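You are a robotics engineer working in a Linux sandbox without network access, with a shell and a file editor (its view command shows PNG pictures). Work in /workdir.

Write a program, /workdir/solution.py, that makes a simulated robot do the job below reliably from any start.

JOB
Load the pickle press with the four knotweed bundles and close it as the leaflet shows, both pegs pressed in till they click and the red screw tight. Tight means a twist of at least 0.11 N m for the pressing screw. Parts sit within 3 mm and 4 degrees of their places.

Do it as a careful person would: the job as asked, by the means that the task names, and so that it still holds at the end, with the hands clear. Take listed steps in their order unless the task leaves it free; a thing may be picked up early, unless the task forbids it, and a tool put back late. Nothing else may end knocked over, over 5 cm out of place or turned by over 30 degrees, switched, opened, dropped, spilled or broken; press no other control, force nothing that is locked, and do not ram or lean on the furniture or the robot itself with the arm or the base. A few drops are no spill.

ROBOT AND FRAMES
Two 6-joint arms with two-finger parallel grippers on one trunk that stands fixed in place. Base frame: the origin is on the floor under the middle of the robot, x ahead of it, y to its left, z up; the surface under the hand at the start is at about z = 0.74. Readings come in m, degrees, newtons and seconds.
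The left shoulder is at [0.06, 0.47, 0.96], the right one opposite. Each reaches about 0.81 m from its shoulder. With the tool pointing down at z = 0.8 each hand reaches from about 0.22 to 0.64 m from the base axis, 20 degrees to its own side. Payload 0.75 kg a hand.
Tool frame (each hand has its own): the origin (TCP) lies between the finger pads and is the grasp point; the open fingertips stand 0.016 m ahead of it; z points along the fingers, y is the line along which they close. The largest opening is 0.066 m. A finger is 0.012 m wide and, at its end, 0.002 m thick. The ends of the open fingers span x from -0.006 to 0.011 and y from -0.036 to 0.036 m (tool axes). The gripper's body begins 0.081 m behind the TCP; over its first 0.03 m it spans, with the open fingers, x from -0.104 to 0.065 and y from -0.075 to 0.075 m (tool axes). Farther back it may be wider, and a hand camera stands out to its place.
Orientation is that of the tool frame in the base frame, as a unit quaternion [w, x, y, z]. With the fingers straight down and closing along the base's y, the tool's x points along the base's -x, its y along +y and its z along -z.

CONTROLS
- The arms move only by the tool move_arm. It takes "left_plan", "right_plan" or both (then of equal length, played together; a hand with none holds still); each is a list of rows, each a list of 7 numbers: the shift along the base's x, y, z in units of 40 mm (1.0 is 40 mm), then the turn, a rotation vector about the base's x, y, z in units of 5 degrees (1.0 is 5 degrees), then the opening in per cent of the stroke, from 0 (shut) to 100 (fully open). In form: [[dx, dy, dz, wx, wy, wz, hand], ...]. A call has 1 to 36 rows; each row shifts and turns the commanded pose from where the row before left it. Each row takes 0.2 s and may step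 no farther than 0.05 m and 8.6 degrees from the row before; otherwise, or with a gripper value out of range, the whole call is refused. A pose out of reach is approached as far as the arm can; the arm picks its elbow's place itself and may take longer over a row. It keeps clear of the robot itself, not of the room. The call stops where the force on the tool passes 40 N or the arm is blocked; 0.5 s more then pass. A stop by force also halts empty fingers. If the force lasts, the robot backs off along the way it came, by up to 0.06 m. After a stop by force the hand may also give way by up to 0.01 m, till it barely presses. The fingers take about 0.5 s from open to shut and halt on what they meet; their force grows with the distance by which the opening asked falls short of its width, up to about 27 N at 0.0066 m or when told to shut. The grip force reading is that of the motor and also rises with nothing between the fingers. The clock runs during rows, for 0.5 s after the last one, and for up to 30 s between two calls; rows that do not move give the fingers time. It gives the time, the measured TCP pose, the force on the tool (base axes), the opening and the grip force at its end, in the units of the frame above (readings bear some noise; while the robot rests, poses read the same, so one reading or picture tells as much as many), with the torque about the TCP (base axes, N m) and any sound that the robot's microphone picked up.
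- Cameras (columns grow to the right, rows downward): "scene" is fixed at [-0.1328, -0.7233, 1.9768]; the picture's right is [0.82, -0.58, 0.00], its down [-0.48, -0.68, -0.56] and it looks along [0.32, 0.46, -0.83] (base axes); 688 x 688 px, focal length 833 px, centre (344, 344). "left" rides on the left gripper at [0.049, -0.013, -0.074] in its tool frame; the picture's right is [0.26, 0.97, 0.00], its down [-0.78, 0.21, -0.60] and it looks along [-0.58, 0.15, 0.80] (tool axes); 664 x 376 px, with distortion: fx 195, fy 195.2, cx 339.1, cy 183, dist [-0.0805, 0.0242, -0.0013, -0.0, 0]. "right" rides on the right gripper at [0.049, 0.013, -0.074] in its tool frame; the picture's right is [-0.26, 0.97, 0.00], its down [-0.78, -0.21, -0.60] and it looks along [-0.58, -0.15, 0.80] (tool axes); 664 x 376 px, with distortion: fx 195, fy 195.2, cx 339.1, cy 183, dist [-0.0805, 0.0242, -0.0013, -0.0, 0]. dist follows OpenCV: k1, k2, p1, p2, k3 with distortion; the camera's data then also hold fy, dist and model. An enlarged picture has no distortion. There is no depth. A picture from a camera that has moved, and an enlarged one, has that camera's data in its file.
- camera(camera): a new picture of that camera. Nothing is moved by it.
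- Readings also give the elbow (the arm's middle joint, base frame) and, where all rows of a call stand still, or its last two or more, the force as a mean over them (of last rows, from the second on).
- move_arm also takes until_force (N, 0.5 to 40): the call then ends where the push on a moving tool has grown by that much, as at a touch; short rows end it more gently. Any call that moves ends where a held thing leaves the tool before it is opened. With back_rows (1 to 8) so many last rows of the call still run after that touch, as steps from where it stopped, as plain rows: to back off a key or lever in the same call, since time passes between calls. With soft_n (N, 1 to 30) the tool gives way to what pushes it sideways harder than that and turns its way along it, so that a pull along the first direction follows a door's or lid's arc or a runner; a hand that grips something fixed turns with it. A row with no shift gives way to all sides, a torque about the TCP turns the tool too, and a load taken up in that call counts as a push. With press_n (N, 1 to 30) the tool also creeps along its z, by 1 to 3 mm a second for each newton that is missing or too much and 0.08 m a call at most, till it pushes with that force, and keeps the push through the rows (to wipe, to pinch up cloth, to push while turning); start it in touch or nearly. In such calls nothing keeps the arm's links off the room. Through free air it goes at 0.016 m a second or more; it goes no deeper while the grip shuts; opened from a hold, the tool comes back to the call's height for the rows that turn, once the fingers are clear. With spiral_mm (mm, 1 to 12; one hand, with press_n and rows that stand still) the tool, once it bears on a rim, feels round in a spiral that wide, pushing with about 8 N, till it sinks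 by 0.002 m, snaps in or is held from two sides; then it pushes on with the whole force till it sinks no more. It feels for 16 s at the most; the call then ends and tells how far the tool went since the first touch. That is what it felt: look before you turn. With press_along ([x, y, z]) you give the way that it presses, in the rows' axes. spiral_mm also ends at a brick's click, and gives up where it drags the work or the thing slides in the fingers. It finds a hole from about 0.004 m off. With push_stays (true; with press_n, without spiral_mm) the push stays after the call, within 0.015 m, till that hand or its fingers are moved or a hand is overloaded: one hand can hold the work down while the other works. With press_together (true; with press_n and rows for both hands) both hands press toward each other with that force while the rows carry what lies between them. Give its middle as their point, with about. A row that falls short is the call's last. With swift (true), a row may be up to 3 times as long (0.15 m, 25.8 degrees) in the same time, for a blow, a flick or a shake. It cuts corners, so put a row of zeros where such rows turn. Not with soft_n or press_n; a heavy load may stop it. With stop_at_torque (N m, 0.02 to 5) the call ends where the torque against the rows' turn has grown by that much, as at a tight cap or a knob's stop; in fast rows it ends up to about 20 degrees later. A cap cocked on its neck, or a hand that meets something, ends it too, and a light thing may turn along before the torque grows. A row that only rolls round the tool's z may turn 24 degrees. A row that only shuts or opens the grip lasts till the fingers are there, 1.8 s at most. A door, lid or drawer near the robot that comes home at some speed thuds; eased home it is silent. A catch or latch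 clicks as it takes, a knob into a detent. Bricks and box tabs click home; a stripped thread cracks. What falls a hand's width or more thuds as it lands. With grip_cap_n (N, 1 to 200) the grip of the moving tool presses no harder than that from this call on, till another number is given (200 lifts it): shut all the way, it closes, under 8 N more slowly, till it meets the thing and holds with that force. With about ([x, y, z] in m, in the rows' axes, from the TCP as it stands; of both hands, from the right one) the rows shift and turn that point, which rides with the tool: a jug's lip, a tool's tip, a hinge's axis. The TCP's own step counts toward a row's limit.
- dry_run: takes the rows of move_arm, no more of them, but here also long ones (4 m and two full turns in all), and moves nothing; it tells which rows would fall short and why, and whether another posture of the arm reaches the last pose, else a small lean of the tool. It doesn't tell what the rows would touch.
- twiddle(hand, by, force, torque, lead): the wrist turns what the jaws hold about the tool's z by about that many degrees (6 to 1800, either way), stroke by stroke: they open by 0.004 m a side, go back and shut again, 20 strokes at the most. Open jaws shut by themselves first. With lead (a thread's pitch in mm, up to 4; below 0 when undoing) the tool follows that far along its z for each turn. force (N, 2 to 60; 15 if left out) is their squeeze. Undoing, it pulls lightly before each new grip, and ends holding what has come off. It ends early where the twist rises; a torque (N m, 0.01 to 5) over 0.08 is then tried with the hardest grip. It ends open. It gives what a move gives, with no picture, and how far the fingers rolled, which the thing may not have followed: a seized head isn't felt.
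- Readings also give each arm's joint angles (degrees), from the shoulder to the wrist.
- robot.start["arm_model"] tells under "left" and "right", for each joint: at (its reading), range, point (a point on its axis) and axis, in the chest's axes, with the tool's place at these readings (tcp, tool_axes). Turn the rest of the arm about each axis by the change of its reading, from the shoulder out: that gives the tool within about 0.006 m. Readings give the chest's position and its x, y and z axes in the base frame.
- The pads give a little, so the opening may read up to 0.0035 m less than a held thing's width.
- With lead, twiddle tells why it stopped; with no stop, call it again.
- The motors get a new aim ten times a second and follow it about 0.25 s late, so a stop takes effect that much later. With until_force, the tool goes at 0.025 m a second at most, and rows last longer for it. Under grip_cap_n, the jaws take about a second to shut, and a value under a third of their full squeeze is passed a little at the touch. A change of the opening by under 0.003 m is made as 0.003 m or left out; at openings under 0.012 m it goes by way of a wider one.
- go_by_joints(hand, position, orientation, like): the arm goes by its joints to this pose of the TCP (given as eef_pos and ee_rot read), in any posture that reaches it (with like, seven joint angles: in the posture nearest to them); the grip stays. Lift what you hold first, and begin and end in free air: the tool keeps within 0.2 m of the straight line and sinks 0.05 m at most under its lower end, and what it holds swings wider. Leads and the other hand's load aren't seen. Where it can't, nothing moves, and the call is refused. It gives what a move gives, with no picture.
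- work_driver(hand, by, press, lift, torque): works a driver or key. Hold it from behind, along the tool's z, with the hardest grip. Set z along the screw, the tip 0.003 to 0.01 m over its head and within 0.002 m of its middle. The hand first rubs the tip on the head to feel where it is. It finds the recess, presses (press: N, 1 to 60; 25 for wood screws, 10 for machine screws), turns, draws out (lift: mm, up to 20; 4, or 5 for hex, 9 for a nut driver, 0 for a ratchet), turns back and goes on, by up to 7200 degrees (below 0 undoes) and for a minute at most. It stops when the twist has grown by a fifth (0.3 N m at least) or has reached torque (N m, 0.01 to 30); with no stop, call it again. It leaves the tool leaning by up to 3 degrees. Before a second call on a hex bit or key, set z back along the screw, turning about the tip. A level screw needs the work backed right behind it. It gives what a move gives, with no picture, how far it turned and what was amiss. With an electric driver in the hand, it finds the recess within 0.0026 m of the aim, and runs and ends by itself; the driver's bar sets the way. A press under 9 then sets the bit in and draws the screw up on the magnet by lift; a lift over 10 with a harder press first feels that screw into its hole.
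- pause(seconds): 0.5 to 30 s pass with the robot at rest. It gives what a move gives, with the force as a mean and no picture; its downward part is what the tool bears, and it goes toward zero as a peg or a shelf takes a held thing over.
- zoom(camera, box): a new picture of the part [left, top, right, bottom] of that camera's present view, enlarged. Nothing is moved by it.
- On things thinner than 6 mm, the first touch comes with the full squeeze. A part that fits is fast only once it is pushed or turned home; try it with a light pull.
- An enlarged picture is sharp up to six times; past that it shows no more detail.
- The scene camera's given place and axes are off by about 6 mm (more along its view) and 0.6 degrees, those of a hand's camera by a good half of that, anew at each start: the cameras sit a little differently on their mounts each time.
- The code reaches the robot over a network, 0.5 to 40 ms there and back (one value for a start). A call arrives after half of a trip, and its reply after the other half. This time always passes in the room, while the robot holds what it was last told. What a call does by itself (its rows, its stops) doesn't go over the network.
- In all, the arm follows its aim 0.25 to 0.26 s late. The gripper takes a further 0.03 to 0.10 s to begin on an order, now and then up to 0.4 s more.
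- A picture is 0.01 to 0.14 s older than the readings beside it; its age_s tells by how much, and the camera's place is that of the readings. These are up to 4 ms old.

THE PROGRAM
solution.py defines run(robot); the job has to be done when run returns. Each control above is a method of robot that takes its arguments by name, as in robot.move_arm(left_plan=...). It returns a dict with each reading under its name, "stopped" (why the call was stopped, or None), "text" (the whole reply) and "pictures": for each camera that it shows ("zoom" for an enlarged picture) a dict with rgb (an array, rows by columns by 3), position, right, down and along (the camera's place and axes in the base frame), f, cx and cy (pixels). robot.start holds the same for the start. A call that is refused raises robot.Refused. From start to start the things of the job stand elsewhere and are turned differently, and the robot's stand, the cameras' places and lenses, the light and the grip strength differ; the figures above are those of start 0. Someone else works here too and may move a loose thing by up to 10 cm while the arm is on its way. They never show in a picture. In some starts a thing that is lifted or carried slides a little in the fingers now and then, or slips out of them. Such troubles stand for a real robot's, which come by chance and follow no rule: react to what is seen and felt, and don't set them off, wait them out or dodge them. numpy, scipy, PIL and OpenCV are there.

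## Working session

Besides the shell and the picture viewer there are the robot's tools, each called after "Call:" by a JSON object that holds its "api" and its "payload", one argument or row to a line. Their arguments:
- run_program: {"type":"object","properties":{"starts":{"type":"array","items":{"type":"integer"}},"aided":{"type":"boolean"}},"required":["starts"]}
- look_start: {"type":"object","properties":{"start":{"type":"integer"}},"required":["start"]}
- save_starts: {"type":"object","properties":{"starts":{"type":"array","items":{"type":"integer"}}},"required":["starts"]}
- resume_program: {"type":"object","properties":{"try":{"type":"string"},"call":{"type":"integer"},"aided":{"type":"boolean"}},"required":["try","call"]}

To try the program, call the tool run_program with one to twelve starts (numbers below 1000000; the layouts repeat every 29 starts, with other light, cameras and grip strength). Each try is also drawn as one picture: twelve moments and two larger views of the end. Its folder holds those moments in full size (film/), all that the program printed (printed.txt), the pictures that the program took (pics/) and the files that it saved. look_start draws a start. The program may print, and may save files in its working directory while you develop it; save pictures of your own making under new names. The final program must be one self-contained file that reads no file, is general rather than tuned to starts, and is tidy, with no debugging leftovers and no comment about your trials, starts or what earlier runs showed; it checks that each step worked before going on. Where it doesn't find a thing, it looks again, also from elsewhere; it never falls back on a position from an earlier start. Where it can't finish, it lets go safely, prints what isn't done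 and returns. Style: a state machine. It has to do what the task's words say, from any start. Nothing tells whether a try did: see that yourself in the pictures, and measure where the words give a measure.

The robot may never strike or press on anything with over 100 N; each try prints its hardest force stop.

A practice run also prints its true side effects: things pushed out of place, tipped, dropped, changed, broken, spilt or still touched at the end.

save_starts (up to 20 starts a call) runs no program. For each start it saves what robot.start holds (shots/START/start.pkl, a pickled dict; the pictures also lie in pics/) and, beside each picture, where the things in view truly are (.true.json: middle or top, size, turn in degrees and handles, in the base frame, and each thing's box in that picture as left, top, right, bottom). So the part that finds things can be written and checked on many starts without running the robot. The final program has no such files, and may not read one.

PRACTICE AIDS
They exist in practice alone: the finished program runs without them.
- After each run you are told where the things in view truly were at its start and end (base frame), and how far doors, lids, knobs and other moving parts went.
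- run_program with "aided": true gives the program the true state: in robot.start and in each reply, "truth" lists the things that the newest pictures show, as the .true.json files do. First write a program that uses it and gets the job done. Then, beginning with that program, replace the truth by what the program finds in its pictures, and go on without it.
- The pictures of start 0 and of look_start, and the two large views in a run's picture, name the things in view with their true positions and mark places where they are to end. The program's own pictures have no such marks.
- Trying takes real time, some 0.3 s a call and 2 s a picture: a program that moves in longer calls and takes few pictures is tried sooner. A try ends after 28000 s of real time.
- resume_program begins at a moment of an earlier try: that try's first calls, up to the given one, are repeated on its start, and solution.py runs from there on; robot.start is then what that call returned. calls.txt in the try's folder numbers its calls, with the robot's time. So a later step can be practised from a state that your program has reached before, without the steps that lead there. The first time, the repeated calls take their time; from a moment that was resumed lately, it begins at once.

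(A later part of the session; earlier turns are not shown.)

```bash
cd /workdir; cat src/d_arm.py src/e_map.py
```

```text
# ---------------------------------------------------------------- arms

class Setback(Exception):
    """A step did not go as planned."""


class Arm:
    """One arm. Postures are (waist, upper arm's rise, elbow bend, forearm roll, wrist pitch, wrist roll) in degrees.

    All poses here are in terms of the arm's readings. Its joints stick, so each is aimed past its
    goal by the band of its friction, on the side towards which it moves.
    """

    UPPER_ARM, FOREARM, HAND = 0.3059, 0.300, 0.1997
    OPEN = 0.066
    LOWEST = np.array([-170, 14, 22, -165, 14, -170])
    HIGHEST = np.array([170, 170, 158, 165, 120, 170])
    BANDS = np.array([0.15, 0.65, 0.35, 0.15, 0.2, 0.2])
    LEAST_TRAVEL = np.array([0.35, 0.5, 0.5, 0.5, 0.5, 0.5])

    def __init__(self, robot, side):
        self.robot, self.side = robot, side
        self.shoulder = np.add(robot.start["chest position"], robot.start["arm_model"][side]["point"][1])
        self.trim = np.zeros(6)
        self.sounds = ""
        self.note(robot.start)
        self.opening = self.width
        self.resync()

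    def postures(self, poses):
        """Postures for tool poses; not a number where a pose is out of reach."""
        across, along = poses[..., :3, 0], poses[..., :3, 2]
        wrist = poses[..., :3, 3] - self.HAND * along - self.shoulder
        reach, upper, fore = norm(wrist), self.UPPER_ARM, self.FOREARM
        with np.errstate(invalid="ignore"):
            rise = np.arcsin(wrist[..., 2] / reach)
            up = rise + np.arccos((reach ** 2 + upper ** 2 - fore ** 2) / (2 * reach * upper))
            down = rise - np.arccos((reach ** 2 + fore ** 2 - upper ** 2) / (2 * reach * fore))
        waist = np.arctan2(wrist[..., 1], wrist[..., 0])
        ahead, left, above = self._forearm_axes(waist, down)
        roll = np.arctan2((along * left).sum(-1), -(along * above).sum(-1))
        pitch = np.arccos(np.clip((along * ahead).sum(-1), -1, 1))
        hinge = np.cos(roll)[..., None] * left + np.sin(roll)[..., None] * above
        twist = np.arctan2((across * hinge).sum(-1), -(across * np.cross(along, hinge)).sum(-1))
        return np.degrees(np.stack([waist, up, up - down, roll, pitch, twist], -1))

    @staticmethod
    def _forearm_axes(waist, rise):
        ahead = np.stack([np.cos(rise) * np.cos(waist), np.cos(rise) * np.sin(waist), np.sin(rise)], -1)
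        left = np.stack([-np.sin(waist), np.cos(waist), 0 * waist], -1)
        return ahead, left, np.cross(ahead, left)

    def joints(self, postures):
        """Places of the elbow and the wrist."""
        waist, up, bend = np.moveaxis(np.radians(postures)[..., :3], -1, 0)
        elbow = self.shoulder + self.UPPER_ARM * self._forearm_axes(waist, up)[0]
        return elbow, elbow + self.FOREARM * self._forearm_axes(waist, up - bend)[0]

    def poses(self, postures):
        waist, up, bend, roll, pitch, twist = np.moveaxis(np.radians(postures), -1, 0)
        ahead, left, above = self._forearm_axes(waist, up - bend)
        roll, pitch, twist = roll[..., None], pitch[..., None], twist[..., None]
        hinge = np.cos(roll) * left + np.sin(roll) * above
        along = np.cos(pitch) * ahead + np.sin(pitch) * np.cross(hinge, ahead)
        across = np.sin(twist) * hinge - np.cos(twist) * np.cross(along, hinge)
        out = np.zeros(np.shape(waist) + (4, 4))
        out[..., :3, :] = np.stack([across, np.cross(along, across), along,
                                    self.joints(postures)[1] + self.HAND * along], -1)
        out[..., 3, 3] = 1
        return out

    def slack(self, postures):
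        """Degrees left to the nearest joint limit; negative where a posture is not to be had."""
        return np.nan_to_num(np.minimum(postures - self.LOWEST, self.HIGHEST - postures).min(-1), nan=-99)

    def note(self, reply):
        w, x, y, z = reply[self.side + "_ee_rot"]
        self.tool = pose(Rotation.from_quat([x, y, z, w]).as_matrix(), reply[self.side + "_eef_pos"])
        self.posture = self.postures(self.tool)
        self.width = reply[self.side + "_width"]
        self.force = np.array(reply[self.side + "_ft_force"])
        self.moment = np.array(reply[self.side + "_moment"])
        self.reply = reply

    def resync(self):
        """Take the present pose as the one asked for, as after a stop."""
        self.commanded, self.aim, self.goal = self.tool, self.posture, self.posture
        self.sides = np.zeros(6)

    def _row(self, target):
        """The row from the commanded pose to target, in the steps to which the robot rounds."""
        step = twist_to(self.commanded, target)
        metres, degrees = np.round(step[:3], 4), np.round(np.degrees(step[3:]), 1)
        self.commanded = nudged(self.commanded, np.r_[metres, np.radians(degrees)])
        return [*(metres / 0.04).tolist(), *(degrees / 5).tolist(),
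                float(np.clip(100 * self.opening / self.OPEN, 0, 100))]

    def _play(self, rows, **guards):
        for first in range(0, len(rows), 36):
            self.note(self.robot.move_arm(**{self.side + "_plan": rows[first:first + 36]}, **guards))
            if self.reply["stopped"]:
                self.resync()
                return False
        return True

    def follow(self, path, pace=0.03, **guards):
        """Go through postures, at most pace metres a row. Tells whether it got through unstopped."""
        aims = [self.aim]
        for posture in path:
            self.sides = np.where(abs(posture - self.goal) > 0.03, np.sign(posture - self.goal), self.sides)
            self.goal = np.array(posture)
            aim = self.goal + self.trim + self.sides * self.BANDS
            between = self.poses(np.linspace(aims[-1], aim, 9))
            distance, angle = 8 * np.max([gap(a, b) for a, b in zip(between, between[1:])], axis=0)
            count = int(max(distance / pace, angle / 6, abs(aim - aims[-1]).max() / 8)) + 1
            aims += list(np.linspace(aims[-1], aim, count + 1)[1:])
        self.aim = aims[-1]
        return self._play([self._row(target) for target in self.poses(np.array(aims[1:]))], **guards)

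    def straight(self, start, target, step=0.015):
        """Postures along a straight line, slowing down towards its end."""
        distance, angle = gap(start, target)
        count = int(max(distance / step, angle / 4)) + 1
        shares = np.r_[np.arange(1, count), count - np.array([0.5, 0.2, 0.05, 0, 0])] / count
        path = self.postures(np.array([blend(start, target, share) for share in shares]))
        if self.slack(path).min() < -5:
            raise Setback(f"the {self.side} arm cannot follow the way")
        return list(path)

    def line(self, target, **guards):
        return self.follow(self.straight(self.poses(self.goal), target), **guards)

    def stroke(self, start, target, **guards):
        """Go to start and from there straight to target, with every joint freed from where it stuck."""
        way = self.postures(start) - self.postures(target)
        wind_up = np.where(way < -0.05, -1, 1) * np.maximum(self.LEAST_TRAVEL - abs(way), 0)
        lead_in = self.straight(self.poses(self.goal), start)[:-5] + [self.postures(start) + wind_up] * 2
        return self.follow(lead_in + self.straight(start, target), **guards)

    def settle(self, start, target, within=0.7 * MM, tries=5):
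        """Repeat a stroke through free air, trimming its aim till the readings agree with the target."""
        for attempt in range(tries):
            if not self.stroke(start, target):
                raise Setback(f"the {self.side} arm was stopped")
            if norm(self.lag() * [1, 1, 0.5]) < within and gap(self.tool, target)[1] < 1:
                break
            self.trim += (self.goal - self.posture) * (0.6 if attempt else 1.0)

    def lag(self):
        """How far the tool is held back from the pose last asked for."""
        return self.poses(self.goal)[:3, 3] - self.tool[:3, 3]

    def grip(self, opening):
        self.opening = min(opening, self.OPEN)
        self._play([self._row(self.commanded)] * 2)
        return self.width


# ---------------------------------------------------------------- cameras and the map of the table

class Thing:
    """Something on the table. Its pose is relative to its carrier (a hand or another thing) if it has one."""

    def __init__(self, name, shape):
        self.name, self.shape = name, shape
        self.carrier, self.local = None, None

    @property
    def pose(self):
        return self.local if self.carrier is None else self.carrier.pose @ self.local

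    @property
    def known(self):
        return self.local is not None and (self.carrier is None or self.carrier.known)

    @property
    def root(self):
        """The hand or loose thing with which it moves."""
        return self if self.carrier is None else getattr(self.carrier, "root", self.carrier)


class Camera:
    """A camera whose readings are off by `local`: a turn about, and a shift of, the frame that it rides on."""

    known = True

    def __init__(self, robot, name, read):
        self.robot, self.name, self.read = robot, name, read
        self.lens = robot.start["pictures"][name]
        self.size = np.array(self.lens["rgb"].shape[1::-1])
        self.rated_mount = self.mount = inverse(read) @ camera_pose(self.lens)
        self.local = np.eye(4)

    def true(self, read):
        return pose(self.local[:3, :3] @ read[:3, :3], read[:3, 3] + self.local[:3, 3])

    def as_read(self, poses):
        out = moved(poses, -self.local[:3, 3])
        out[..., :3, :3] = self.local[:3, :3].T @ out[..., :3, :3]
        return out

    @property
    def pose(self):
        return self.true(self.read)

    def drift(self):
        """Covariance by which its error may have changed since this was last asked."""
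        return np.zeros((6, 6))

    def box_around(self, points):
        """The part of the plain picture that shows these points, or None."""
        seen = apply(inverse(self.pose @ self.mount), points)
        rays = seen[:, :2] / np.maximum(seen[:, 2:], 0.01)
        square = np.minimum((rays ** 2).sum(1, keepdims=True), 3.0)
        first, second = self.lens.get("dist", (0, 0))[:2]
        pixels = rays * (1 + first * square + second * square ** 2) * self.lens["f"] + (self.lens["cx"], self.lens["cy"])
        low, high = np.clip(pixels.min(0) - 3, 0, self.size), np.clip(pixels.max(0) + 3, 0, self.size)
        if (high - low).min() < 6:
            return None
        half = np.maximum(high - low, self.size / 6) / 2
        middle = np.clip((low + high) / 2, half, self.size - half)
        return np.r_[middle - half, middle + half]

    def view(self, box=None):
        box = np.r_[0, 0, self.size] if box is None else box
        picture = self.robot.zoom(camera=self.name, box=[int(round(side)) for side in box])["pictures"]["zoom"]
        self.read = camera_pose(picture) @ inverse(self.rated_mount)
        return View.of(picture, self.pose @ self.mount)

    def wide_view(self):
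        """The whole view at twice the plain picture's sharpness, pieced together from its quarters."""
        half = self.size // 2
        quarters = [self.view(np.r_[half * (i, j), half * (i + 1, j + 1)]) for j in (0, 1) for i in (0, 1)]
        whole = self.view()
        focal, centre, size = 2 * whole.focal, 2 * whole.centre + 0.5, 2 * whole.size
        rgb = cv2.resize(whole.rgb, size, interpolation=cv2.INTER_CUBIC)
        for part in quarters:
            scale = focal / part.focal
            placing = np.column_stack([scale * np.eye(2), centre - scale * part.centre])
            cv2.warpAffine(part.rgb, placing, size, rgb, cv2.INTER_LINEAR, cv2.BORDER_TRANSPARENT)
        return View(rgb, focal, centre, whole.camera)

    def mask(self, view, held=False):
        """Hide from a view what the robot itself covers."""


class Hand(Camera):
    """An arm's gripper with its camera. Its pose is that of the tool."""

    def __init__(self, robot, side):
        self.arm = Arm(robot, side)
        super().__init__(robot, side, self.arm.tool)
        self.load = None
        self.last_pose = self.read

    @property
    def read(self):
        return self.arm.tool

    @read.setter
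    def read(self, tool):
        self.arm.tool, self.arm.posture = tool, self.arm.postures(tool)

    def drift(self):
        distance, angle = gap(self.last_pose, self.read)
        self.last_pose = self.read
        return spread(min(12 * distance + 0.03 * angle, 4.0), min(3 * distance + 0.012 * angle, 1.2))

    def mask(self, view, held=False):
        view.hide(fingers(self.arm.width, margin=0.7) + finger_roots(self.arm.width), self.pose)
        if self.load and not held:
            view.hide([grown(piece, 2 * MM) for piece in self.load.shape.solids], self.load.pose)

    def calibrate(self):
        """Find where the camera really sits on the hand from the outline of the fingers."""
        tool, doubt, worst = np.eye(4), spread(3.5, 0.35), 1.0
        for opening in (Arm.OPEN, 0.03):
            width = self.arm.grip(opening)
            tips = Shape(-WHITE, fingers(width, (0, 30)))
            view = self.view(self.box_around(apply(self.pose, block(20, 500 * width + 20, (-14, 24)))))
            view.camera = self.rated_mount
            heights = [shift(z=z) for z in range(-9, 10)]
            guess = Sweep(view, tips, 0.7 * MM, 0.1).peaks(heights, (X, Y), 10 * MM, points=90)[0][1]
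            guess = guess if opening == Arm.OPEN else tool
            view.hide(fingers(width, (29, 64), 1.5), guess)
            fit = Fit(view, tips, tool, doubt, guess)
            tool, doubt, worst = fit.pose, fit.covariance, min(worst, fit.match)
        self.mount = inverse(tool) @ self.rated_mount
        return worst > 0.65


class Map:
    """Keeps the poses of the loose things and the cameras' errors in step with one another (a Kalman filter)."""

    def __init__(self, cameras, things):
        self.things = things
        self.slots = {item: slice(6 * i, 6 * i + 6) for i, item in enumerate([*cameras, *things])}
        self.covariance = np.zeros((6 * len(self.slots),) * 2)
        for camera in cameras:
            self.loosen(camera, spread(6, 3.5) if isinstance(camera, Hand) else spread(9, 0.7))

    def loosen(self, item, covariance):
        self.covariance[self.slots[item], self.slots[item]] += covariance

    def _riding(self, item, point):
        """How the state moves a frame at point that is fixed to item."""
        rows = np.zeros((6, len(self.covariance)))
        rows[:, self.slots[item]] = np.eye(6)
        rows[:3, self.slots[item]][:, 3:] = np.cross(np.eye(3), point - item.pose[:3, 3]).T
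        return rows

    def enter(self, thing, at, covariance, beside=None):
        """Put a thing on the map as a loose one; beside names what its pose was reckoned from."""
        slot = self.slots[thing]
        self.covariance[slot], self.covariance[:, slot] = 0, 0
        if beside is not None:
            rows = self._riding(beside, at[:3, 3])
            shared = rows @ self.covariance
            self.covariance[slot], self.covariance[:, slot] = shared, shared.T
            self.covariance[slot, slot] = shared @ rows.T
        self.loosen(thing, covariance)
        thing.carrier, thing.local = None, at

    def height_doubt(self, camera):
        """What a camera's error adds to the covariance of a guess that a thing lies flat at some height."""
        self.loosen(camera, camera.drift())
        own = self.covariance[self.slots[camera], self.slots[camera]]
        return np.diag(np.diag(own) * [0, 0, 2, 1, 1, 0])

    def doubt(self, camera, thing):
        """Covariance of a thing's pose as seen from a camera, and the rows that give it."""
        for item in (camera, thing.root):
            if isinstance(item, Hand):
                self.loosen(item, item.drift())
        point = thing.pose[:3, 3]
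        rows = self._riding(thing.root, point) - self._riding(camera, point)
        ray = point - (camera.pose @ camera.mount)[:3, 3]
        flaws = spread(0.15 + 1.0 * norm(ray), 0.3)
        flaws[:3, :3] += np.outer(ray, ray) * 0.006 ** 2
        return rows @ self.covariance @ rows.T + flaws, rows

    def absorb(self, fit, prior, rows):
        gain = self.covariance @ rows.T @ np.linalg.inv(prior)
        change = gain @ fit.twist
        self.covariance -= gain @ (prior - fit.covariance) @ gain.T
        self.covariance = (self.covariance + self.covariance.T) / 2
        for item, slot in self.slots.items():
            if item.local is not None and getattr(item, "carrier", None) is None:
                item.local = nudged(item.local, change[slot])
```

```bash
cd /workdir; cat src/f_eyes.py src/g_planner.py
```

```text
# ---------------------------------------------------------------- finding things

WORK_AREA = np.array([[0.16, -0.68], [0.86, 0.72]])
BOARDS = (BUNDLE_BOARD, PRESS_BOARD)


def looks_like(view, shape, at):
    """Whether the colours within an outline are those of the shape, as against the surroundings."""
    inner = view.colour(shape, at)
    if len(inner) < 20:
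        return False
    if shape in (GRID, PLATE):
        light = inner.mean(1)
        slotted = np.mean(light < np.percentile(light, 80) - 0.3) > 0.12
        return slotted == (shape is GRID)
    return True


class Eyes:
    """Takes pictures of things and keeps the map up to date."""

    def __init__(self, cameras, things):
        self.cameras, self.things = cameras, things
        self.map = Map(cameras, things)

    def support(self, points):
        """Height of the table or board under each point."""
        heights = np.full(len(points), TABLE)
        for board in self.things:
            if board.shape in BOARDS and board.known:
                over = (abs(apply(inverse(board.pose), points)[:, :2]) < board.shape.boxes[0, 1, :2]).all(1)
                heights[over] = BOARD_TOP
        return heights

    def resting(self, shape, at, level=True):
        """The pose of a thing that lies about there, and the covariance of that guess."""
        heights = np.array([TABLE])
        if shape not in (*BOARDS, LEAFLET):
            heights = self.support(apply(at, grown(shape.points, 3 * MM)))
        at = moved(at, UP * (heights.mean() + shape.rest[2, 3] - at[2, 3]))
        lean = 6 if shape.radius < 0.06 else 2.5
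        if level and np.ptp(heights) == 0:
            return at, spread((60, 60, 0.6), (0.4, 0.4, 30)) + spread(0, (0, 0, 7 * (shape is SCREW)), at)
        return at, spread((60, 60, 5), (lean, lean, 30))

    def _clear(self, camera, view, thing):
        camera.mask(view, held=thing.carrier is camera)
        view.blockers = [(other.pose, other.shape.opaque) for other in self.things
                         if other.known and other is not thing and other.shape not in BOARDS
                         and other.carrier is not camera]
        view.blockers += [(hand.pose, hand_shape(hand.arm.width).boxes) for hand in self.cameras
                          if isinstance(hand, Hand) and hand is not camera]
        return view

    def picture(self, camera, thing, poses, margin):
        """A close view that shows a thing at any of some poses and a margin (m) round it, or None."""
        points = apply(np.array(poses), block(*np.array([thing.shape.points.min(0), thing.shape.points.max(0)]).T / MM))
        box = camera.box_around((points.reshape(-1, 1, 3) + margin * np.array([X, -X, Y, -Y])).reshape(-1, 3))
        if box is None:
            return None
        view = camera.view(box)
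        distance = norm(poses[0][:3, 3] - view.camera[:3, 3])
        return self._clear(camera, view.coarser(distance / thing.shape.grain), thing)

    @staticmethod
    def seek(view, shape, poses, span, axes=(X, Y)):
        """The pose that suits a view best, among some poses shifted by up to span along two axes."""
        distance = norm(poses[0][:3, 3] - view.camera[:3, 3])
        step = max(span / 12, 2 * distance / view.focal)
        return Sweep(view, shape.guises[0], step, distance).peaks(poses, axes, span)[0][1]

    def measure(self, camera, thing, expected, prior, span, swing):
        """Fit a thing in a close picture, seeking it within span (m) and swing (degrees) on the level."""
        count = int(np.radians(swing) * thing.shape.radius / max(span / 6, 2 * MM))
        poses = [turned(expected, UP, angle) for angle in np.linspace(-swing, swing, 2 * count + 3)[1:-1]]
        view = self.picture(camera, thing, poses, span + 2 * MM)
        return view and Fit.best(view, thing.shape, expected, prior, (None, self.seek(view, thing.shape, poses, span)))

    @staticmethod
    def convincing(fit, least=0.55):
        return fit is not None and fit.match >= least + 0.8 * max(0.25 - fit.shown, 0) and fit.shown >= 0.06 and fit.surprise < 6

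    def observe(self, camera, thing):
        """Look for a loose thing where the map has it, and correct the map. Tells whether it is there."""
        for _ in range(2):
            prior, rows = self.map.doubt(camera, thing)
            span = np.clip(3 * np.sqrt(np.linalg.eigvalsh(prior[:2, :2])[-1]), 3 * MM, 0.05)
            swing = np.clip(3 * np.degrees(np.sqrt(prior[5, 5])), 1, 25)
            fit = self.measure(camera, thing, thing.pose, prior, span, swing)
            if not self.convincing(fit):
                return False
            self.map.absorb(fit, prior, rows)
            if span < 0.4 * thing.shape.radius:
                break
        return True

    def inspect(self, camera, thing, likely, possible):
        """Measure anew a thing that sits in another. Its likely and possible deviations are (mm, degrees)."""
        expected, frame = thing.pose, thing.carrier.pose
        fit = self.measure(camera, thing, expected, spread(*possible, frame),
                           2.5 * max(possible[0]) * MM, 2.5 * possible[1][2])
        if fit is not None:
            near = Fit.best(fit.view, thing.shape, expected, spread(*likely, frame))
            fit = near if near.match > fit.match - 0.15 else fit
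        if not self.convincing(fit):
            return False
        thing.local = inverse(frame) @ fit.pose
        return True

    def inspect_load(self, hand, play):
        """See how the load lies in the fingers; play (mm, degrees) is how well that is known if it has not slid."""
        thing, shape = hand.load, hand.load.shape
        view = self.picture(hand, thing, [thing.pose], 8 * MM + 0.2 * shape.radius)
        expected, tool = thing.pose, hand.pose
        fit = Fit.best(view, shape, expected, spread(play, play))
        if fit.match < 0.85:
            pinch = tool @ shift(2.6, 0, 10)
            yaws = range(-25, 26, 5) if shape in (PLATE, LID) else [0]
            poses = [pinch @ spin(Y, pitch) @ inverse(pinch) @ expected @ spin(UP, yaw)
                     for pitch in range(-24, 25, 6) for yaw in yaws]
            guess = self.seek(view, shape, poses, 9 * MM, tool[:3, ::2].T[:2])
            slid = Fit.best(view, shape, guess, spread((3, 0.7, 3), (1.5, 4, 1.5), tool) + spread(0, (0, 0, 3), guess))
            fit = slid if slid.match > fit.match + 0.15 else fit
        if not self.convincing(fit):
            return False
        thing.local = inverse(tool) @ fit.pose
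        return True

    def best_outlook(self, hand, thing, tools, costs):
        """The tool pose from which a hand sees most of a thing, less the poses' costs."""
        focal = hand.lens["f"] / 2.1
        view = View(np.zeros((*hand.size[::-1] // 2, 3), np.uint8), focal, hand.size / 4, hand.pose @ hand.mount)
        self._clear(hand, view, thing)
        merits = []
        for tool, cost in zip(tools, costs):
            view.camera = tool @ hand.mount
            shown, whole = (len(view.outline(thing.shape, thing.pose, 3, whole)[0]) for whole in (False, True))
            merits.append(min(shown / max(whole, 1), 0.85) - cost)
        return tools[int(np.argmax(merits))]

    def candidates(self, view, shape, area):
        """Likely poses (score, pose) of a shape lying within an area, the best first."""
        eye = view.camera[:3, 3]
        cell = np.clip(0.3 * (eye[2] - TABLE), 0.06, 0.36)
        step = max(2 * MM, shape.radius / (36 if shape is TUB else 22))
        yaws = np.arange(0, shape.period, min(np.degrees(2 * step / shape.radius), 12))
        counts = np.ceil((area[1] - area[0]) / cell).astype(int)
        half = (area[1] - area[0]) / counts / 2
        sweeps, found = {}, []
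        for index in np.ndindex(*counts):
            middle = np.r_[area[0] + (2 * np.array(index) + 1) * half, TABLE + 4 * MM]
            seen = apply(inverse(view.camera), middle)
            if seen[2] < 0.04 or not view.inside(view.pixels(seen), -cell * view.focal / seen[2] / 2):
                continue
            band = round(2 * np.log2(seen[2]))
            if band not in sweeps:
                sweeps[band] = Sweep(view, shape, step, 2 ** (band / 2))
            poses = [moved(spin(UP, yaw) @ shape.rest, middle) for yaw in yaws]
            found += sweeps[band].peaks(poses, (X, Y), half.max(), 4, 24 if shape.radius < 0.06 else 48)
        return sorted((peak for peak in found if peak[0] > 0.28), key=lambda peak: -peak[0])

    def _taken(self, shape, at):
        return any(other.known and other.shape is shape and box_distance(other.pose, shape.boxes, at[:3, 3]) < 3 * MM
                   for other in self.things)

    def confirm(self, camera, thing, at):
        """Take a close look at a candidate, and put the thing on the map if that is what it is."""
        shape = thing.shape
        expected, prior = self.resting(shape, at)
        prior = prior + self.map.height_doubt(camera)
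        fit = self.measure(camera, thing, expected, prior, 8 * MM + 0.08 * shape.radius, 15 if shape.radius < 0.06 else 4)
        if fit is None:
            return False
        options = [(fit.match + 0.1, fit, True)]
        for level, flip in [(False, 0)] + [(True, 180)] * (shape is PRESS_BOARD):
            expected, prior = self.resting(shape, turned(fit.pose, UP, flip), level)
            other = Fit.best(fit.view, shape, expected, prior + self.map.height_doubt(camera),
                             [turned(fit.pose, UP, flip)])
            options.append((other.match + 0.1 * level, other, level))
        _, best, level = max(options, key=lambda option: option[0])
        if not (self.convincing(best, 0.62) and best.shown > 0.4 and looks_like(fit.view, shape, best.pose)):
            return False
        if self._taken(shape, best.pose):
            return False
        flat = moved(spin(UP, yaw_of(best.pose)) @ shape.rest, best.pose[:3, 3])
        self.map.enter(thing, *self.resting(shape, flat, level))
        prior, rows = self.map.doubt(camera, thing)
        self.map.absorb(Fit.best(fit.view, shape, thing.pose, prior, [best.pose]), prior, rows)
        return True

    def search(self, camera, things, area=WORK_AREA):
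        """Look over an area for things whose places are not known. Tells whether all were found."""
        view = camera.wide_view()
        camera.mask(view)
        for shape in dict.fromkeys(thing.shape for thing in things):
            missing = [thing for thing in things if thing.shape is shape and not thing.known]
            view.blockers = [(other.pose, other.shape.opaque) for other in self.things
                             if other.known and other.shape is LEAFLET]
            tried = []
            for _, at in self.candidates(view, shape, area) if missing else []:
                spot = at[:3, 3]
                if self._taken(shape, at) or view.blocked(spot[None])[0] or any(norm(spot - p) < 0.015 for p in tried):
                    continue
                tried.append(spot)
                if self.confirm(camera, missing[0], at):
                    missing.pop(0)
                if not missing or len(tried) >= 8:
                    break
        return all(thing.known for thing in things)


# ---------------------------------------------------------------- grasps and ways

DOWN = spin(Y, 180)


class Grasp:
    """A way to hold a shape: the tool's pose in the shape's frame, the width held and the opening to come with.

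    The fingers pinch at spot (mm), back mm from their tips. They start out pointing down and closing along
    the shape's y; yaw turns them, roll tips them sideways and lean swings them about their closing line.
    cost tells how ill the grasp suits fitting the thing into the press.
    """

    def __init__(self, spot, back, width, opening, yaw=0, lean=0, roll=0, cost=0.0):
        self.tool = (shift(*spot) @ spin(UP, yaw) @ DOWN @ spin(X, roll) @ spin(Y, lean)
                     @ shift(-2.6, 0, back - 16))
        self.width, self.opening, self.cost = width * MM, opening * MM, cost
        self.yaw, self.lean, self.roll = yaw, lean, roll


def flat_grasps(spot, back, width, opening, yaws):
    return [Grasp(spot, back, width, opening, yaw, lean) for yaw in yaws for lean in range(-45, 46, 9)]


def knob_grasps(height, width):
    """On a round knob. With the fingers closing lengthwise the camera sees both ends of the tub."""
    return [Grasp((0, 0, height), 6, width, width + 18, yaw, lean, cost=1.5 * np.cos(np.radians(yaw)) ** 2)
            for yaw in range(0, 360, 30) for lean in range(-45, 46, 9)]


def bundle_grasps():
    """Across the middle, tipped sideways onto the flats; or upright, in the middle or off it."""
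    grasps = []
    for yaw in (90, -90):
        for lean in range(-48, 49, 8):
            grasps += [Grasp((0, 0, 0), 5.5, 28.4, 35, yaw, lean, roll) for roll in (-23, 23)]
            grasps += [Grasp((0, y, 0), 5.5, 30, 42, yaw, lean) for y in (-31, 0, 31)]
    return grasps


def head_grasps(width, opening, yaws, back):
    """On the head of a peg or screw. Only with a lean below zero does the camera see the stem's tip go in."""
    leans = {0: 0.0, -48: 0.2, -51: 0.1, -54: 0.0, -57: 0.1, -60: 0.3, -63: 0.6, -66: 1.0}
    leans.update({lean: np.inf for lean in (-135, -120, -105, -90, -75, 45, 60, 75, 90, 105, 120, 135)})
    return [Grasp((0, 0, 0), back, width, opening, yaw, lean, cost=cost) for yaw in yaws for lean, cost in leans.items()]


GRASPS = {
    TUB: [grasp for y in (-52, 52) for grasp in flat_grasps((0, y, 58), 12, 4, 26, (0, 180))],
    GRID: flat_grasps((0, 0, 19), 8, 12, 32, (90, -90)),
    PLATE: knob_grasps(14.5, 28),
    LID: knob_grasps(19.5, 38),
    BUNDLE: bundle_grasps(),
    PEG: head_grasps(20, 34, (0, 180), 4),
    SCREW: head_grasps(56, 66, (90, -90), 5),
}
RELEASE = 4 * MM


def lattice(piece, spacing):
    """Points on the surface of a piece with eight corners in the order that block gives them."""
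    corners = piece.reshape(2, 2, 2, 3)
    counts = [int(norm(np.diff(corners, axis=axis)).max() / spacing) + 2 for axis in range(3)]
    shares = np.stack(np.meshgrid(*[np.linspace(0, 1, count) for count in counts]), -1).reshape(-1, 3)
    shares = shares[((shares == 0) | (shares == 1)).any(1)]
    weights = np.stack([1 - shares, shares], 1)
    return np.einsum("ni,nj,nk,ijkd->nd", weights[..., 0], weights[..., 1], weights[..., 2], corners)


HAND_POINTS = np.vstack([lattice(piece, 22 * MM) for piece in HAND_BODY])
BODY_MARGIN = 5 * MM


def finger_points(opening):
    pieces = [piece.reshape(2, 2, 2, 3).swapaxes(0, 2) for piece in fingers(opening, (0, 24))]
    coarse = [piece.reshape(2, 2, 2, 3) for piece in fingers(opening, (24, 56))] + finger_roots(opening)
    return np.vstack([lattice(piece, 6 * MM) for piece in pieces] + [lattice(piece, 12 * MM) for piece in coarse])


def shape_points(shape):
    return np.vstack([lattice(block(*box.T / MM), 15 * MM) for box in shape.boxes])


def stalk_distance(at, points):
    """Distance from points to a bundle."""
    local = apply(inverse(at), points.reshape(-1, 3)).reshape(points.shape)
    across = np.max([abs(local[..., 0] * np.cos(a) + local[..., 2] * np.sin(a))
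                     for a in np.radians((30, 90, 150))], axis=0)
    return np.maximum(np.maximum(across - 13.7 * MM, norm(local[..., ::2]) - 15 * MM), abs(local[..., 1]) - 45 * MM)


class Room:
    """What the hands have to keep clear of: the table and some shapes at their poses."""

    def __init__(self, obstacles):
        self.obstacles = obstacles

    def distance(self, points):
        """The least distance of each set of points (the last but one axis) from anything."""
        nearest = points[..., 2] - TABLE
        for shape, at in self.obstacles:
            close = norm(points - at[:3, 3]) < shape.radius + 0.04
            if close.any():
                found = (stalk_distance(at, points[close]) if shape is BUNDLE
                         else box_distance(at, shape.boxes, points[close]))
                nearest[close] = np.minimum(nearest[close], found)
        return nearest.min(-1)

    def clearance(self, tools, opening, load=None):
        """The least gap at each of some tool poses; load holds the points of a held thing in the tool frame."""
        points = finger_points(opening) if load is None else np.vstack([finger_points(opening), load])
        return np.minimum(self.distance(apply(tools, points)), self.distance(apply(tools, HAND_POINTS)) - BODY_MARGIN)


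def backed(tools, mm):
    return tools @ shift(z=-mm)


def raised(tools, mm):
    return moved(tools, UP * mm * MM)


def strain(hand, tools, lift=30):
    """How awkward some tool poses and the ways to them are for an arm; infinite where it cannot do them."""
    postures = hand.arm.postures(hand.as_read(np.stack([tools, backed(tools, 45), raised(tools, lift)])))
    slack = hand.arm.slack(postures).min(0)
    swing = np.nan_to_num(np.ptp(postures, axis=0).max(-1), nan=99)
    bend = np.nan_to_num(postures[..., 2].min(0))
    cost = (3 * np.exp(-np.maximum(slack, 0) / 8) + 8 * np.exp(-bend / 18)
            + (angle_between(tools[..., :3, 2], -UP) / 45) ** 2)
    return np.where((slack > 0) & (swing < 45), cost, np.inf)


def crowding(gaps):
    return np.where(gaps > -1.5 * MM, 2 * np.exp(-np.maximum(gaps, -2 * MM) / (2.5 * MM)), np.inf)


def pick_cost(room, tool, grasp):
    return crowding(room.clearance(np.array([backed(tool, mm) for mm in (0, 10, 25)]), grasp.opening).min())


def place_cost(room, tool, grasp):
    held = room.clearance(np.array([raised(tool, mm) for mm in (0, 15, 35)]), grasp.width)
    freed = room.clearance(np.array([backed(tool, mm) for mm in (0, 12, 30)]), grasp.width + RELEASE)
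    return crowding(min(held.min(), freed.min() + 1.5 * MM))


class Plan:
    """One hand takes a thing with a grasp and puts it at a goal pose."""

    def __init__(self, hand, grasp, goal, cost):
        self.hand, self.grasp, self.goal, self.cost = hand, grasp, goal, cost


def cheapest(bounds, extra, limit=400):
    """The index with the least sum of a cheap bound and a dear extra cost, and that sum."""
    best, least = None, np.inf
    for flat in np.argsort(bounds, axis=None)[:limit]:
        index = np.unravel_index(flat, bounds.shape)
        if not bounds[index] < least - 0.1:
            break
        cost = bounds[index] + extra(*index)
        if cost < least:
            best, least = index, cost
    return best, least


def pick_costs(room, hands, shape, at):
    """The cost, for each hand and grasp, of taking a shape from where it is."""
    grasps = GRASPS[shape]
    tools = at @ np.array([grasp.tool for grasp in grasps])
    costs = np.array([strain(hand, tools) for hand in hands])
    for index in np.flatnonzero(np.isfinite(costs).any(0)):
        costs[:, index] += pick_cost(room, tools[index], grasps[index])
    return costs


def plan_move(room, hands, shape, takes, goals, lift=30, surcharge=0.0):
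    """The best plan to put a shape at one of the goals, given the costs of taking it; None if there is none."""
    grasps = GRASPS[shape]
    tools = np.array([grasp.tool for grasp in grasps])
    puts = np.array([strain(hand, goals[:, None] @ tools, lift) for hand in hands])
    bounds = takes[:, None] + puts + surcharge
    index, cost = cheapest(bounds, lambda _, goal, g: place_cost(room, goals[goal] @ tools[g], grasps[g]))
    return index and Plan(hands[index[0]], grasps[index[2]], goals[index[1]], cost)


def free_way(room, hand, target, load=None):
    """Postures that lead a hand to a target pose clear of everything, as low as that allows."""
    arm = hand.arm
    start, goal = arm.goal, arm.postures(hand.as_read(target))
    if arm.slack(goal) < -5:
        raise Setback(f"the {arm.side} arm cannot reach there")
    ends = arm.poses(np.array([start, goal]))
    opening = max(arm.width, arm.opening)
    gaps = room.clearance(np.array([hand.true(end) for end in ends]), opening, load)
    inward = unit((arm.shoulder - ends[:, :3, 3]) * [1, 1, 0])
    for lift, pull in [(None, 0)] + [(lift, pull) for lift in (0, 0.025, 0.05, 0.09, 0.15) for pull in (0, 0.06, 0.14)]:
        corners = [start, goal]
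        if lift is not None:
            rise = ends[:, 2, 3].max() + lift - ends[:, 2, 3]
            corners[1:1] = arm.postures(moved(ends, rise[:, None] * UP + pull * inward))
            if arm.slack(np.array(corners[1:3])).min() < -5:
                continue
        path = np.vstack([np.linspace(a, b, int((abs(b - a) * [3, 3, 2, 1, 1, 0.7]).max() / 7) + 2)
                          for a, b in zip(corners, corners[1:])])
        tools = arm.poses(path)
        needed = (gaps - 2 * MM + 0.25 * norm(tools[:, None, :3, 3] - ends[:, :3, 3])).min(1)
        needed = np.minimum(needed, 20 * MM if load is None else 30 * MM)
        if (room.clearance(np.array([hand.true(tool) for tool in tools]), opening, load) >= needed).all():
            return corners[1:]
    raise Setback(f"the {arm.side} hand has no free way")
```

```bash
cd /workdir; cat src/h_skills.py; cat dev/hook.py dev/build.py
```

```text
# ---------------------------------------------------------------- handling things

class Worker:
    """Finds, takes, carries and sets down the things on the table."""

    def __init__(self, robot, things):
        self.robot, self.things = robot, things
        self.hands = [Hand(robot, side) for side in ("left", "right")]
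        self.scene = Camera(robot, "scene", camera_pose(robot.start["pictures"]["scene"]))
        self.eyes = Eyes([self.scene, *self.hands], things)
        self.map = self.eyes.map
        self.parked = set()

    def room(self, *ignored):
        """The room for planning with both arms folded away, and without some things."""
        return Room([(thing.shape, thing.pose) for thing in self.things
                     if thing.known and thing not in ignored and not isinstance(thing.root, Hand)])

    def room_for(self, hand):
        """All that is in a hand's way just now."""
        other = self.other(hand)
        room = self.room()
        room.obstacles.append((hand_shape(other.arm.width), other.pose))
        if other.load:
            room.obstacles.append((other.load.shape, other.load.pose))
        return room

    def other(self, hand):
        return self.hands[1 - self.hands.index(hand)]

    # -- moving

    def check(self, hand, got_through):
        """Make sure after a move that it was not stopped and that the load is still there."""
        load = hand.load
        if load and hand.arm.width < hand.grasp.width - 6 * MM - 0.1 * hand.grasp.width * (load.shape is not TUB):
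            self.lose(hand)
            raise Setback(f"the {load.name} slipped out of the fingers")
        if not got_through:
            raise Setback(f"the {hand.name} arm was stopped: {hand.arm.reply['stopped']}")

    def lose(self, hand):
        hand.load.carrier, hand.load.local, hand.load = None, None, None

    def travel(self, hand, target):
        load = hand.load and apply(hand.load.local, shape_points(hand.load.shape))
        self.parked.discard(hand)
        corners = free_way(self.room_for(hand), hand, target, load)
        self.check(hand, hand.arm.follow(corners + corners[-1:] * 2))

    def line(self, hand, target, **guards):
        self.check(hand, hand.arm.line(hand.as_read(target), **guards))

    def settle(self, hand, start, target, **limits):
        hand.arm.settle(hand.as_read(start), hand.as_read(target), **limits)
        self.check(hand, True)

    def stroke(self, hand, start, target):
        self.check(hand, hand.arm.stroke(hand.as_read(start), hand.as_read(target)))

    def park(self, hand):
        """Fold an arm back, off the table and out of the scene camera's way."""
        if hand not in self.parked:
            inward = -np.sign(hand.arm.shoulder[1])
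            rest = moved(spin(UP, 80 * inward) @ DOWN, hand.arm.shoulder + [0.03, 0.23 * inward, 0.04])
            self.travel(hand, hand.true(rest))
            self.parked.add(hand)

    def use(self, hand):
        for other in self.hands:
            if other is not hand:
                self.park(other)

    def outlook(self, hand, thing, near, toll=2.0):
        """A free pose about a working pose from which a hand sees a thing well; toll weighs its distance."""
        across = unit(near[:3, 1] * [1, 1, 0])
        offsets = np.array([up * UP + side * across + ahead * np.cross(UP, across) for up in (0, 0.03, 0.07, 0.12)
                            for side in (-0.1, -0.05, 0, 0.05, 0.1) for ahead in (-0.12, -0.08, -0.04, 0, 0.04, 0.08, 0.12)])
        tools = moved(np.repeat(near[None], len(offsets), 0), offsets)
        load = hand.load and apply(hand.load.local, shape_points(hand.load.shape))
        fit = hand.arm.slack(hand.arm.postures(hand.as_read(tools))) > -2
        fit[fit] = self.room_for(hand).clearance(tools[fit], max(hand.arm.width, hand.arm.opening), load) > 6 * MM
        if not fit.any():
            raise Setback(f"the {hand.name} hand has nowhere to look from")
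        return self.eyes.best_outlook(hand, thing, tools[fit], toll * norm(offsets[fit]))

    def watch(self, hand, point):
        """Bring a free hand's camera to bear on a point from its own side."""
        bearing = np.degrees(np.arctan2(*(point - hand.arm.shoulder)[1::-1]))
        options = [(abs(swing) / 30 + abs(slope - 40) / 15 + distance / 30,
                    moved(spin(UP, bearing + swing) @ spin(Y, slope + 15 - 90) @ DOWN, point)
                    @ spin(Y, -15) @ shift(z=-distance - 74) @ spin(Y, 15) @ shift(-49, 0, 74))
                   for swing in (-40, -20, 0, 20, 40) for slope in (30, 40, 50) for distance in (190, 220, 260)]
        costs, tools = (np.array(part) for part in zip(*options))
        costs[hand.arm.slack(hand.arm.postures(hand.as_read(tools))) < 0] = np.inf
        costs[self.room_for(hand).clearance(tools, Arm.OPEN) < 0.035] = np.inf
        if np.isinf(costs.min()):
            raise Setback(f"the {hand.name} hand has nowhere to watch from")
        hand.arm.opening = Arm.OPEN
        self.travel(hand, tools[costs.argmin()])

    # -- finding

    def find(self, things):
        """Look for things: with the scene camera, then from the hands."""
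        missing = [thing for thing in things if not thing.known]
        if not missing:
            return True
        for hand in self.hands:
            self.park(hand)
        return self.eyes.search(self.scene, missing)

    def look(self, hand, thing):
        """See a loose thing from where a hand is. If it is no longer in its place, look round for it."""
        if self.eyes.observe(hand, thing):
            return
        middle = thing.pose[:2, 3]
        thing.local = None
        self.eyes.search(hand, [thing], np.array([middle - 0.13, middle + 0.13]))
        raise Setback(f"the {thing.name} is not where it was")

    # -- taking and letting go

    def take(self, plan, thing):
        """Pick a thing up as planned, and see how it lies in the fingers."""
        hand, grasp = plan.hand, plan.grasp
        self.use(hand)
        hand.arm.grip(grasp.opening)

        def tool(back):
            return backed(thing.pose @ grasp.tool, back)

        self.travel(hand, self.outlook(hand, thing, tool(70), 1.5))
        self.look(hand, thing)
        self.travel(hand, tool(45))
        self.settle(hand, tool(45), tool(28), within=2 * MM, tries=2)
        self.look(hand, thing)
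        self.settle(hand, tool(32), tool(18), within=MM, tries=4)
        self.line(hand, tool(0))
        if norm(hand.arm.lag()) > 4 * MM:
            self.line(hand, tool(45))
            raise Setback(f"the fingers met something on the way to the {thing.name}")
        self.eyes.observe(hand, thing)
        seen = inverse(hand.pose) @ thing.pose
        width = hand.arm.grip(0)
        if not -4.5 * MM < width - grasp.width < 4 * MM or width < 0.5 * MM:
            hand.arm.grip(grasp.opening)
            self.line(hand, tool(45))
            self.map.loosen(thing, spread((8, 8, 1), (2, 2, 10)))
            raise Setback(f"the fingers did not close on the {thing.name} as they should")
        planned = inverse(grasp.tool)
        thing.carrier, thing.local = hand, nudged(planned, twist_to(planned, seen) * [1, 0, 1, 0, 1, 0])
        hand.load, hand.grasp = thing, grasp
        self.line(hand, raised(hand.pose, 25))

    def inspect_load(self, hand, play=0.25):
        self.check(hand, True)
        return self.eyes.inspect_load(hand, play)

    def lower(self, hand, target, heights, give=3.5):
        """Go down through some heights (mm) over a tool pose till something holds the hand up. Tells its height."""
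        for height in heights:
            self.line(hand, raised(target, height))
            if -hand.arm.lag()[2] > give * MM:
                break
        return (hand.pose[2, 3] - target[2, 3]) / MM

    def let_go(self, hand, carrier=None):
        """Open the fingers, draw them back, and leave the load on the map, loose or with a carrier."""
        thing, tool = hand.load, hand.pose
        at = thing.pose
        hand.load = None
        if carrier is None:
            self.map.enter(thing, at, spread((3, 3, 1.5), (2, 2, 4)), beside=hand)
        else:
            thing.carrier, thing.local = carrier, inverse(carrier.pose) @ at
        hand.arm.grip(hand.grasp.width + RELEASE)
        self.line(hand, backed(tool, 45))
"""development logging: wraps robot and some methods; exec'd in the solution's namespace"""
import os, time, pickle
np.set_printoptions(precision=2,suppress=True,linewidth=170)
class Dev:
    truth={}; keys=set(); n=0; calls=0; clock=0; log=None; keep=True; t0=time.time()
def say(*a):
    if Dev.log is None: Dev.log=open('dev.txt','w')
    print('[%d %.0f]'%(Dev.calls,Dev.clock),*a,file=Dev.log,flush=True)
KIND={'pickle press tub':TUB,'drain grid':GRID,'pressing plate':PLATE,'pickle press lid':LID,'knotweed bundle':BUNDLE,'locking peg':PEG,'pressing screw':SCREW,'knotweed bundle board':BUNDLE_BOARD,'pickle press board':PRESS_BOARD,'pickle press leaflet':LEAFLET}
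def truth_pose(t):
    sh=KIND[t['name']]; R=spin(UP,t['yaw'])
    if t['tilt']>45 and sh is not BUNDLE: R=R@spin(X,t['tilt'])
    T=moved(R,np.array(t['centre']))
    if sh is BUNDLE or (sh is PEG and t['tilt']>45): return T
    if sh is PEG: return T@shift(z=8)
    if sh is SCREW: return T@shift(z=15.5)
    return T@shift(z=-t['size'][2]*500)
def versus(shape,at):
    c=[truth_pose(t) for t in Dev.truth.get(shape,[])]
    if not c: return ''
    T=min(c,key=lambda T:norm(T[:3,3]-at[:3,3])); p=at@shift(z=-8) if shape is PEG and T[2,2]>.99 and at[2,2]<.5 else at
    return 'err %s yaw %.1f'%(((p[:3,3]-T[:3,3])*1000).round(1),(yaw_of(at)-yaw_of(T)+90)%180-90)
class Spy:
    def __init__(s,r): s.r=r; s.start=r.start; s.Refused=r.Refused; s.take(r.start)
    def take(s,r):
        Dev.clock=r.get('clock',Dev.clock); new={}
        for t in r.get('truth') or []:
            if t['name'] in KIND: new.setdefault(KIND[t['name']],[]).append(t)
        for k,v in new.items():
            old=[o for o in Dev.truth.get(k,[]) if all(norm(np.subtract(o['centre'],t['centre']))>.015 for t in v)]
            Dev.truth[k]=(v+old)[:{BUNDLE:4,PEG:2}.get(k,1)]
        if r.get('stopped'): say('STOP',r['stopped'])
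        for k in r:
            if k not in Dev.keys and 'times' not in k: Dev.keys.add(k); Dev.calls and say('KEY',k,str(r[k])[:200])
        for l in r.get('text','').split('\n'):
            if any(x in l.lower() for x in ('sound','click','thud','crack','micro','hear')): say('SOUND',l[:200])
        return r
    def __getattr__(s,n):
        def f(**k):
            r=getattr(s.r,n)(**k); Dev.calls+=1; return s.take(r)
        return f
def snap(view,items,tag):
    im=view.rgb[...,::-1].copy()
    im[(view.hidden>0)&((np.add.outer(np.arange(im.shape[0]),np.arange(im.shape[1]))%12)==0)]=(160,60,0)
    for sh,T,col in items:
        P,n,hole=view.outline(sh,T,4)
        for x,y in np.round(view.pixels(P)).astype(int): im[y:y+2,x:x+1]=col
    os.makedirs('v',exist_ok=True); cv2.imwrite('v/%04d_%s.jpg'%(Dev.calls,tag.replace(' ','_')),im,[1,88])
def wrap_method(cls,name,after):
    old=getattr(cls,name)
    def new(self,*a,**k):
        r=old(self,*a,**k); after(self,r,*a,**k); return r
    setattr(cls,name,new)
def _m(self,fit,camera,thing,expected,prior,span,swing,*a,**k):
    if fit is None: return say(' measure',camera.name,thing.name,'not in view')
    say(' measure %s %s span %.0f/%.0f match %.2f shown %.2f surp %.1f'%(camera.name,thing.name,span*1000,swing,fit.match,fit.shown,fit.surprise),(fit.twist*np.r_[[1000]*3,[57.3]*3]).round(1),versus(thing.shape,fit.pose))
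    if Dev.keep: snap(fit.view,[(thing.shape,expected,(0,200,255)),(thing.shape,fit.pose,(0,0,255))],camera.name+'_'+thing.name)
wrap_method(Eyes,'measure',_m)
wrap_method(Eyes,'confirm',lambda s,r,cam,t,at: say('confirm',t.name,r,at[:3,3].round(3)))
wrap_method(Eyes,'candidates',lambda s,r,*a: say('cands',np.array([x[0] for x in r[:8]]),'t %.0f'%(time.time()-Dev.t0)))
wrap_method(Hand,'calibrate',lambda s,r: say('calib',s.name,r,(twist_to(s.rated_mount,s.mount)*np.r_[[1000]*3,[57.3]*3]).round(2)))
_SH={n:v for n,v in list(globals().items()) if isinstance(v,Shape)}
def checkpoint(obj,tag):
    class P(pickle.Pickler):
        def persistent_id(s,o):
            if isinstance(o,Spy): return 'robot'
            if isinstance(o,Shape): return [n for n,v in _SH.items() if v is o][0]
    with open('ck_%s_%d.pkl'%(tag,Dev.calls),'wb') as f: P(f).dump((obj,Dev.calls,Dev.truth))
def restore(robot,path):
    class U(pickle.Unpickler):
        def persistent_load(s,p): return robot if p=='robot' else _SH[p]
    obj,Dev.calls,Dev.truth=U(open(path,'rb')).load(); return obj
def rel(tub,t):
    T=inverse(tub.pose)@t.pose
    return '%s yaw %.1f tilt %.1f'%((T[:3,3]*1000).round(1),(yaw_of(T)+90)%180-90,angle_between(T[:3,2],UP))
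def _tw(a,b): return (twist_to(a,b)*np.r_[[1000]*3,[57.3]*3]).round(1)
wrap_method(Arm,'grip',lambda s,r,o: say('grip',s.side,'%.1f -> %.1f'%(o*1000,r*1000),s.reply[s.side+'_grasp_force']))
wrap_method(Worker,'line',lambda s,r,h,t,**k: say('line',h.name,h.pose[:3,3].round(4)*1000,'lag',(h.arm.lag()*1000).round(1),'F',h.arm.force,'w %.1f'%(h.arm.width*1000)))
wrap_method(Worker,'stroke',lambda s,r,h,*a,**k: say('stroke',h.name,'lag',(h.arm.lag()*1000).round(1),'F',h.arm.force))
wrap_method(Worker,'settle',lambda s,r,h,*a,**k: say('settle',h.name,'lag',(h.arm.lag()*1000).round(1),'trim',h.arm.trim.round(1)))
wrap_method(Worker,'travel',lambda s,r,h,t: say('travel',h.name,t[:3,3].round(3),'q',h.arm.posture.round(),'bias',_tw(np.eye(4),h.local)))
wrap_method(Worker,'take',lambda s,r,p,t: say('TOOK',t.name,p.hand.name,'yaw lean roll',p.grasp.yaw,p.grasp.lean,p.grasp.roll,'cost %.1f'%p.cost))
wrap_method(Worker,'inspect_load',lambda s,r,h,*a: say('inhand',r,_tw(inverse(h.grasp.tool),h.load.local)))
def photo(w,name,at,r=.12,tag='photo'):
    cam=w.scene if name=='scene' else [h for h in w.hands if h.name==name][0]
    b=cam.box_around(at+block(1000*r,1000*r,500*r))
    if b is not None: snap(cam.view(b),[],tag)
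def all_things():
    return [Thing(n,s) for n,s in [('leaflet',LEAFLET),('bboard',BUNDLE_BOARD),('pboard',PRESS_BOARD),('tub',TUB),('lid',LID),('grid',GRID),('plate',PLATE),('screw',SCREW)]+[('bundle%d'%i,BUNDLE) for i in range(4)]+[('peg%d'%i,PEG) for i in range(2)]]

def _il(self,r,h,play):
    if Dev.keep: snap(Dev.lastview,[(h.load.shape,h.load.pose,(0,0,255))],'held_'+h.load.name)
def _pic(self,r,*a): Dev.lastview=r
wrap_method(Eyes,'picture',_pic); wrap_method(Eyes,'inspect_load',_il)
import glob,sys
src=''.join(open(f).read() for f in sorted(glob.glob('/workdir/src/?_*.py')))
if 'final' in sys.argv: open('/workdir/solution.py','w').write(src)
else:
    open('/workdir/dev/sol.py','w').write(src+'\n\n'+open('/workdir/dev/hook.py').read())
    exp=[a for a in sys.argv[1:] if a.endswith('.py')]
    open('/workdir/solution.py','w').write("import sys; sys.path.insert(0,'/workdir/dev')\nfrom sol import *\n"+(open(exp[0]).read() if exp else 'run=dev_run\n'))
```

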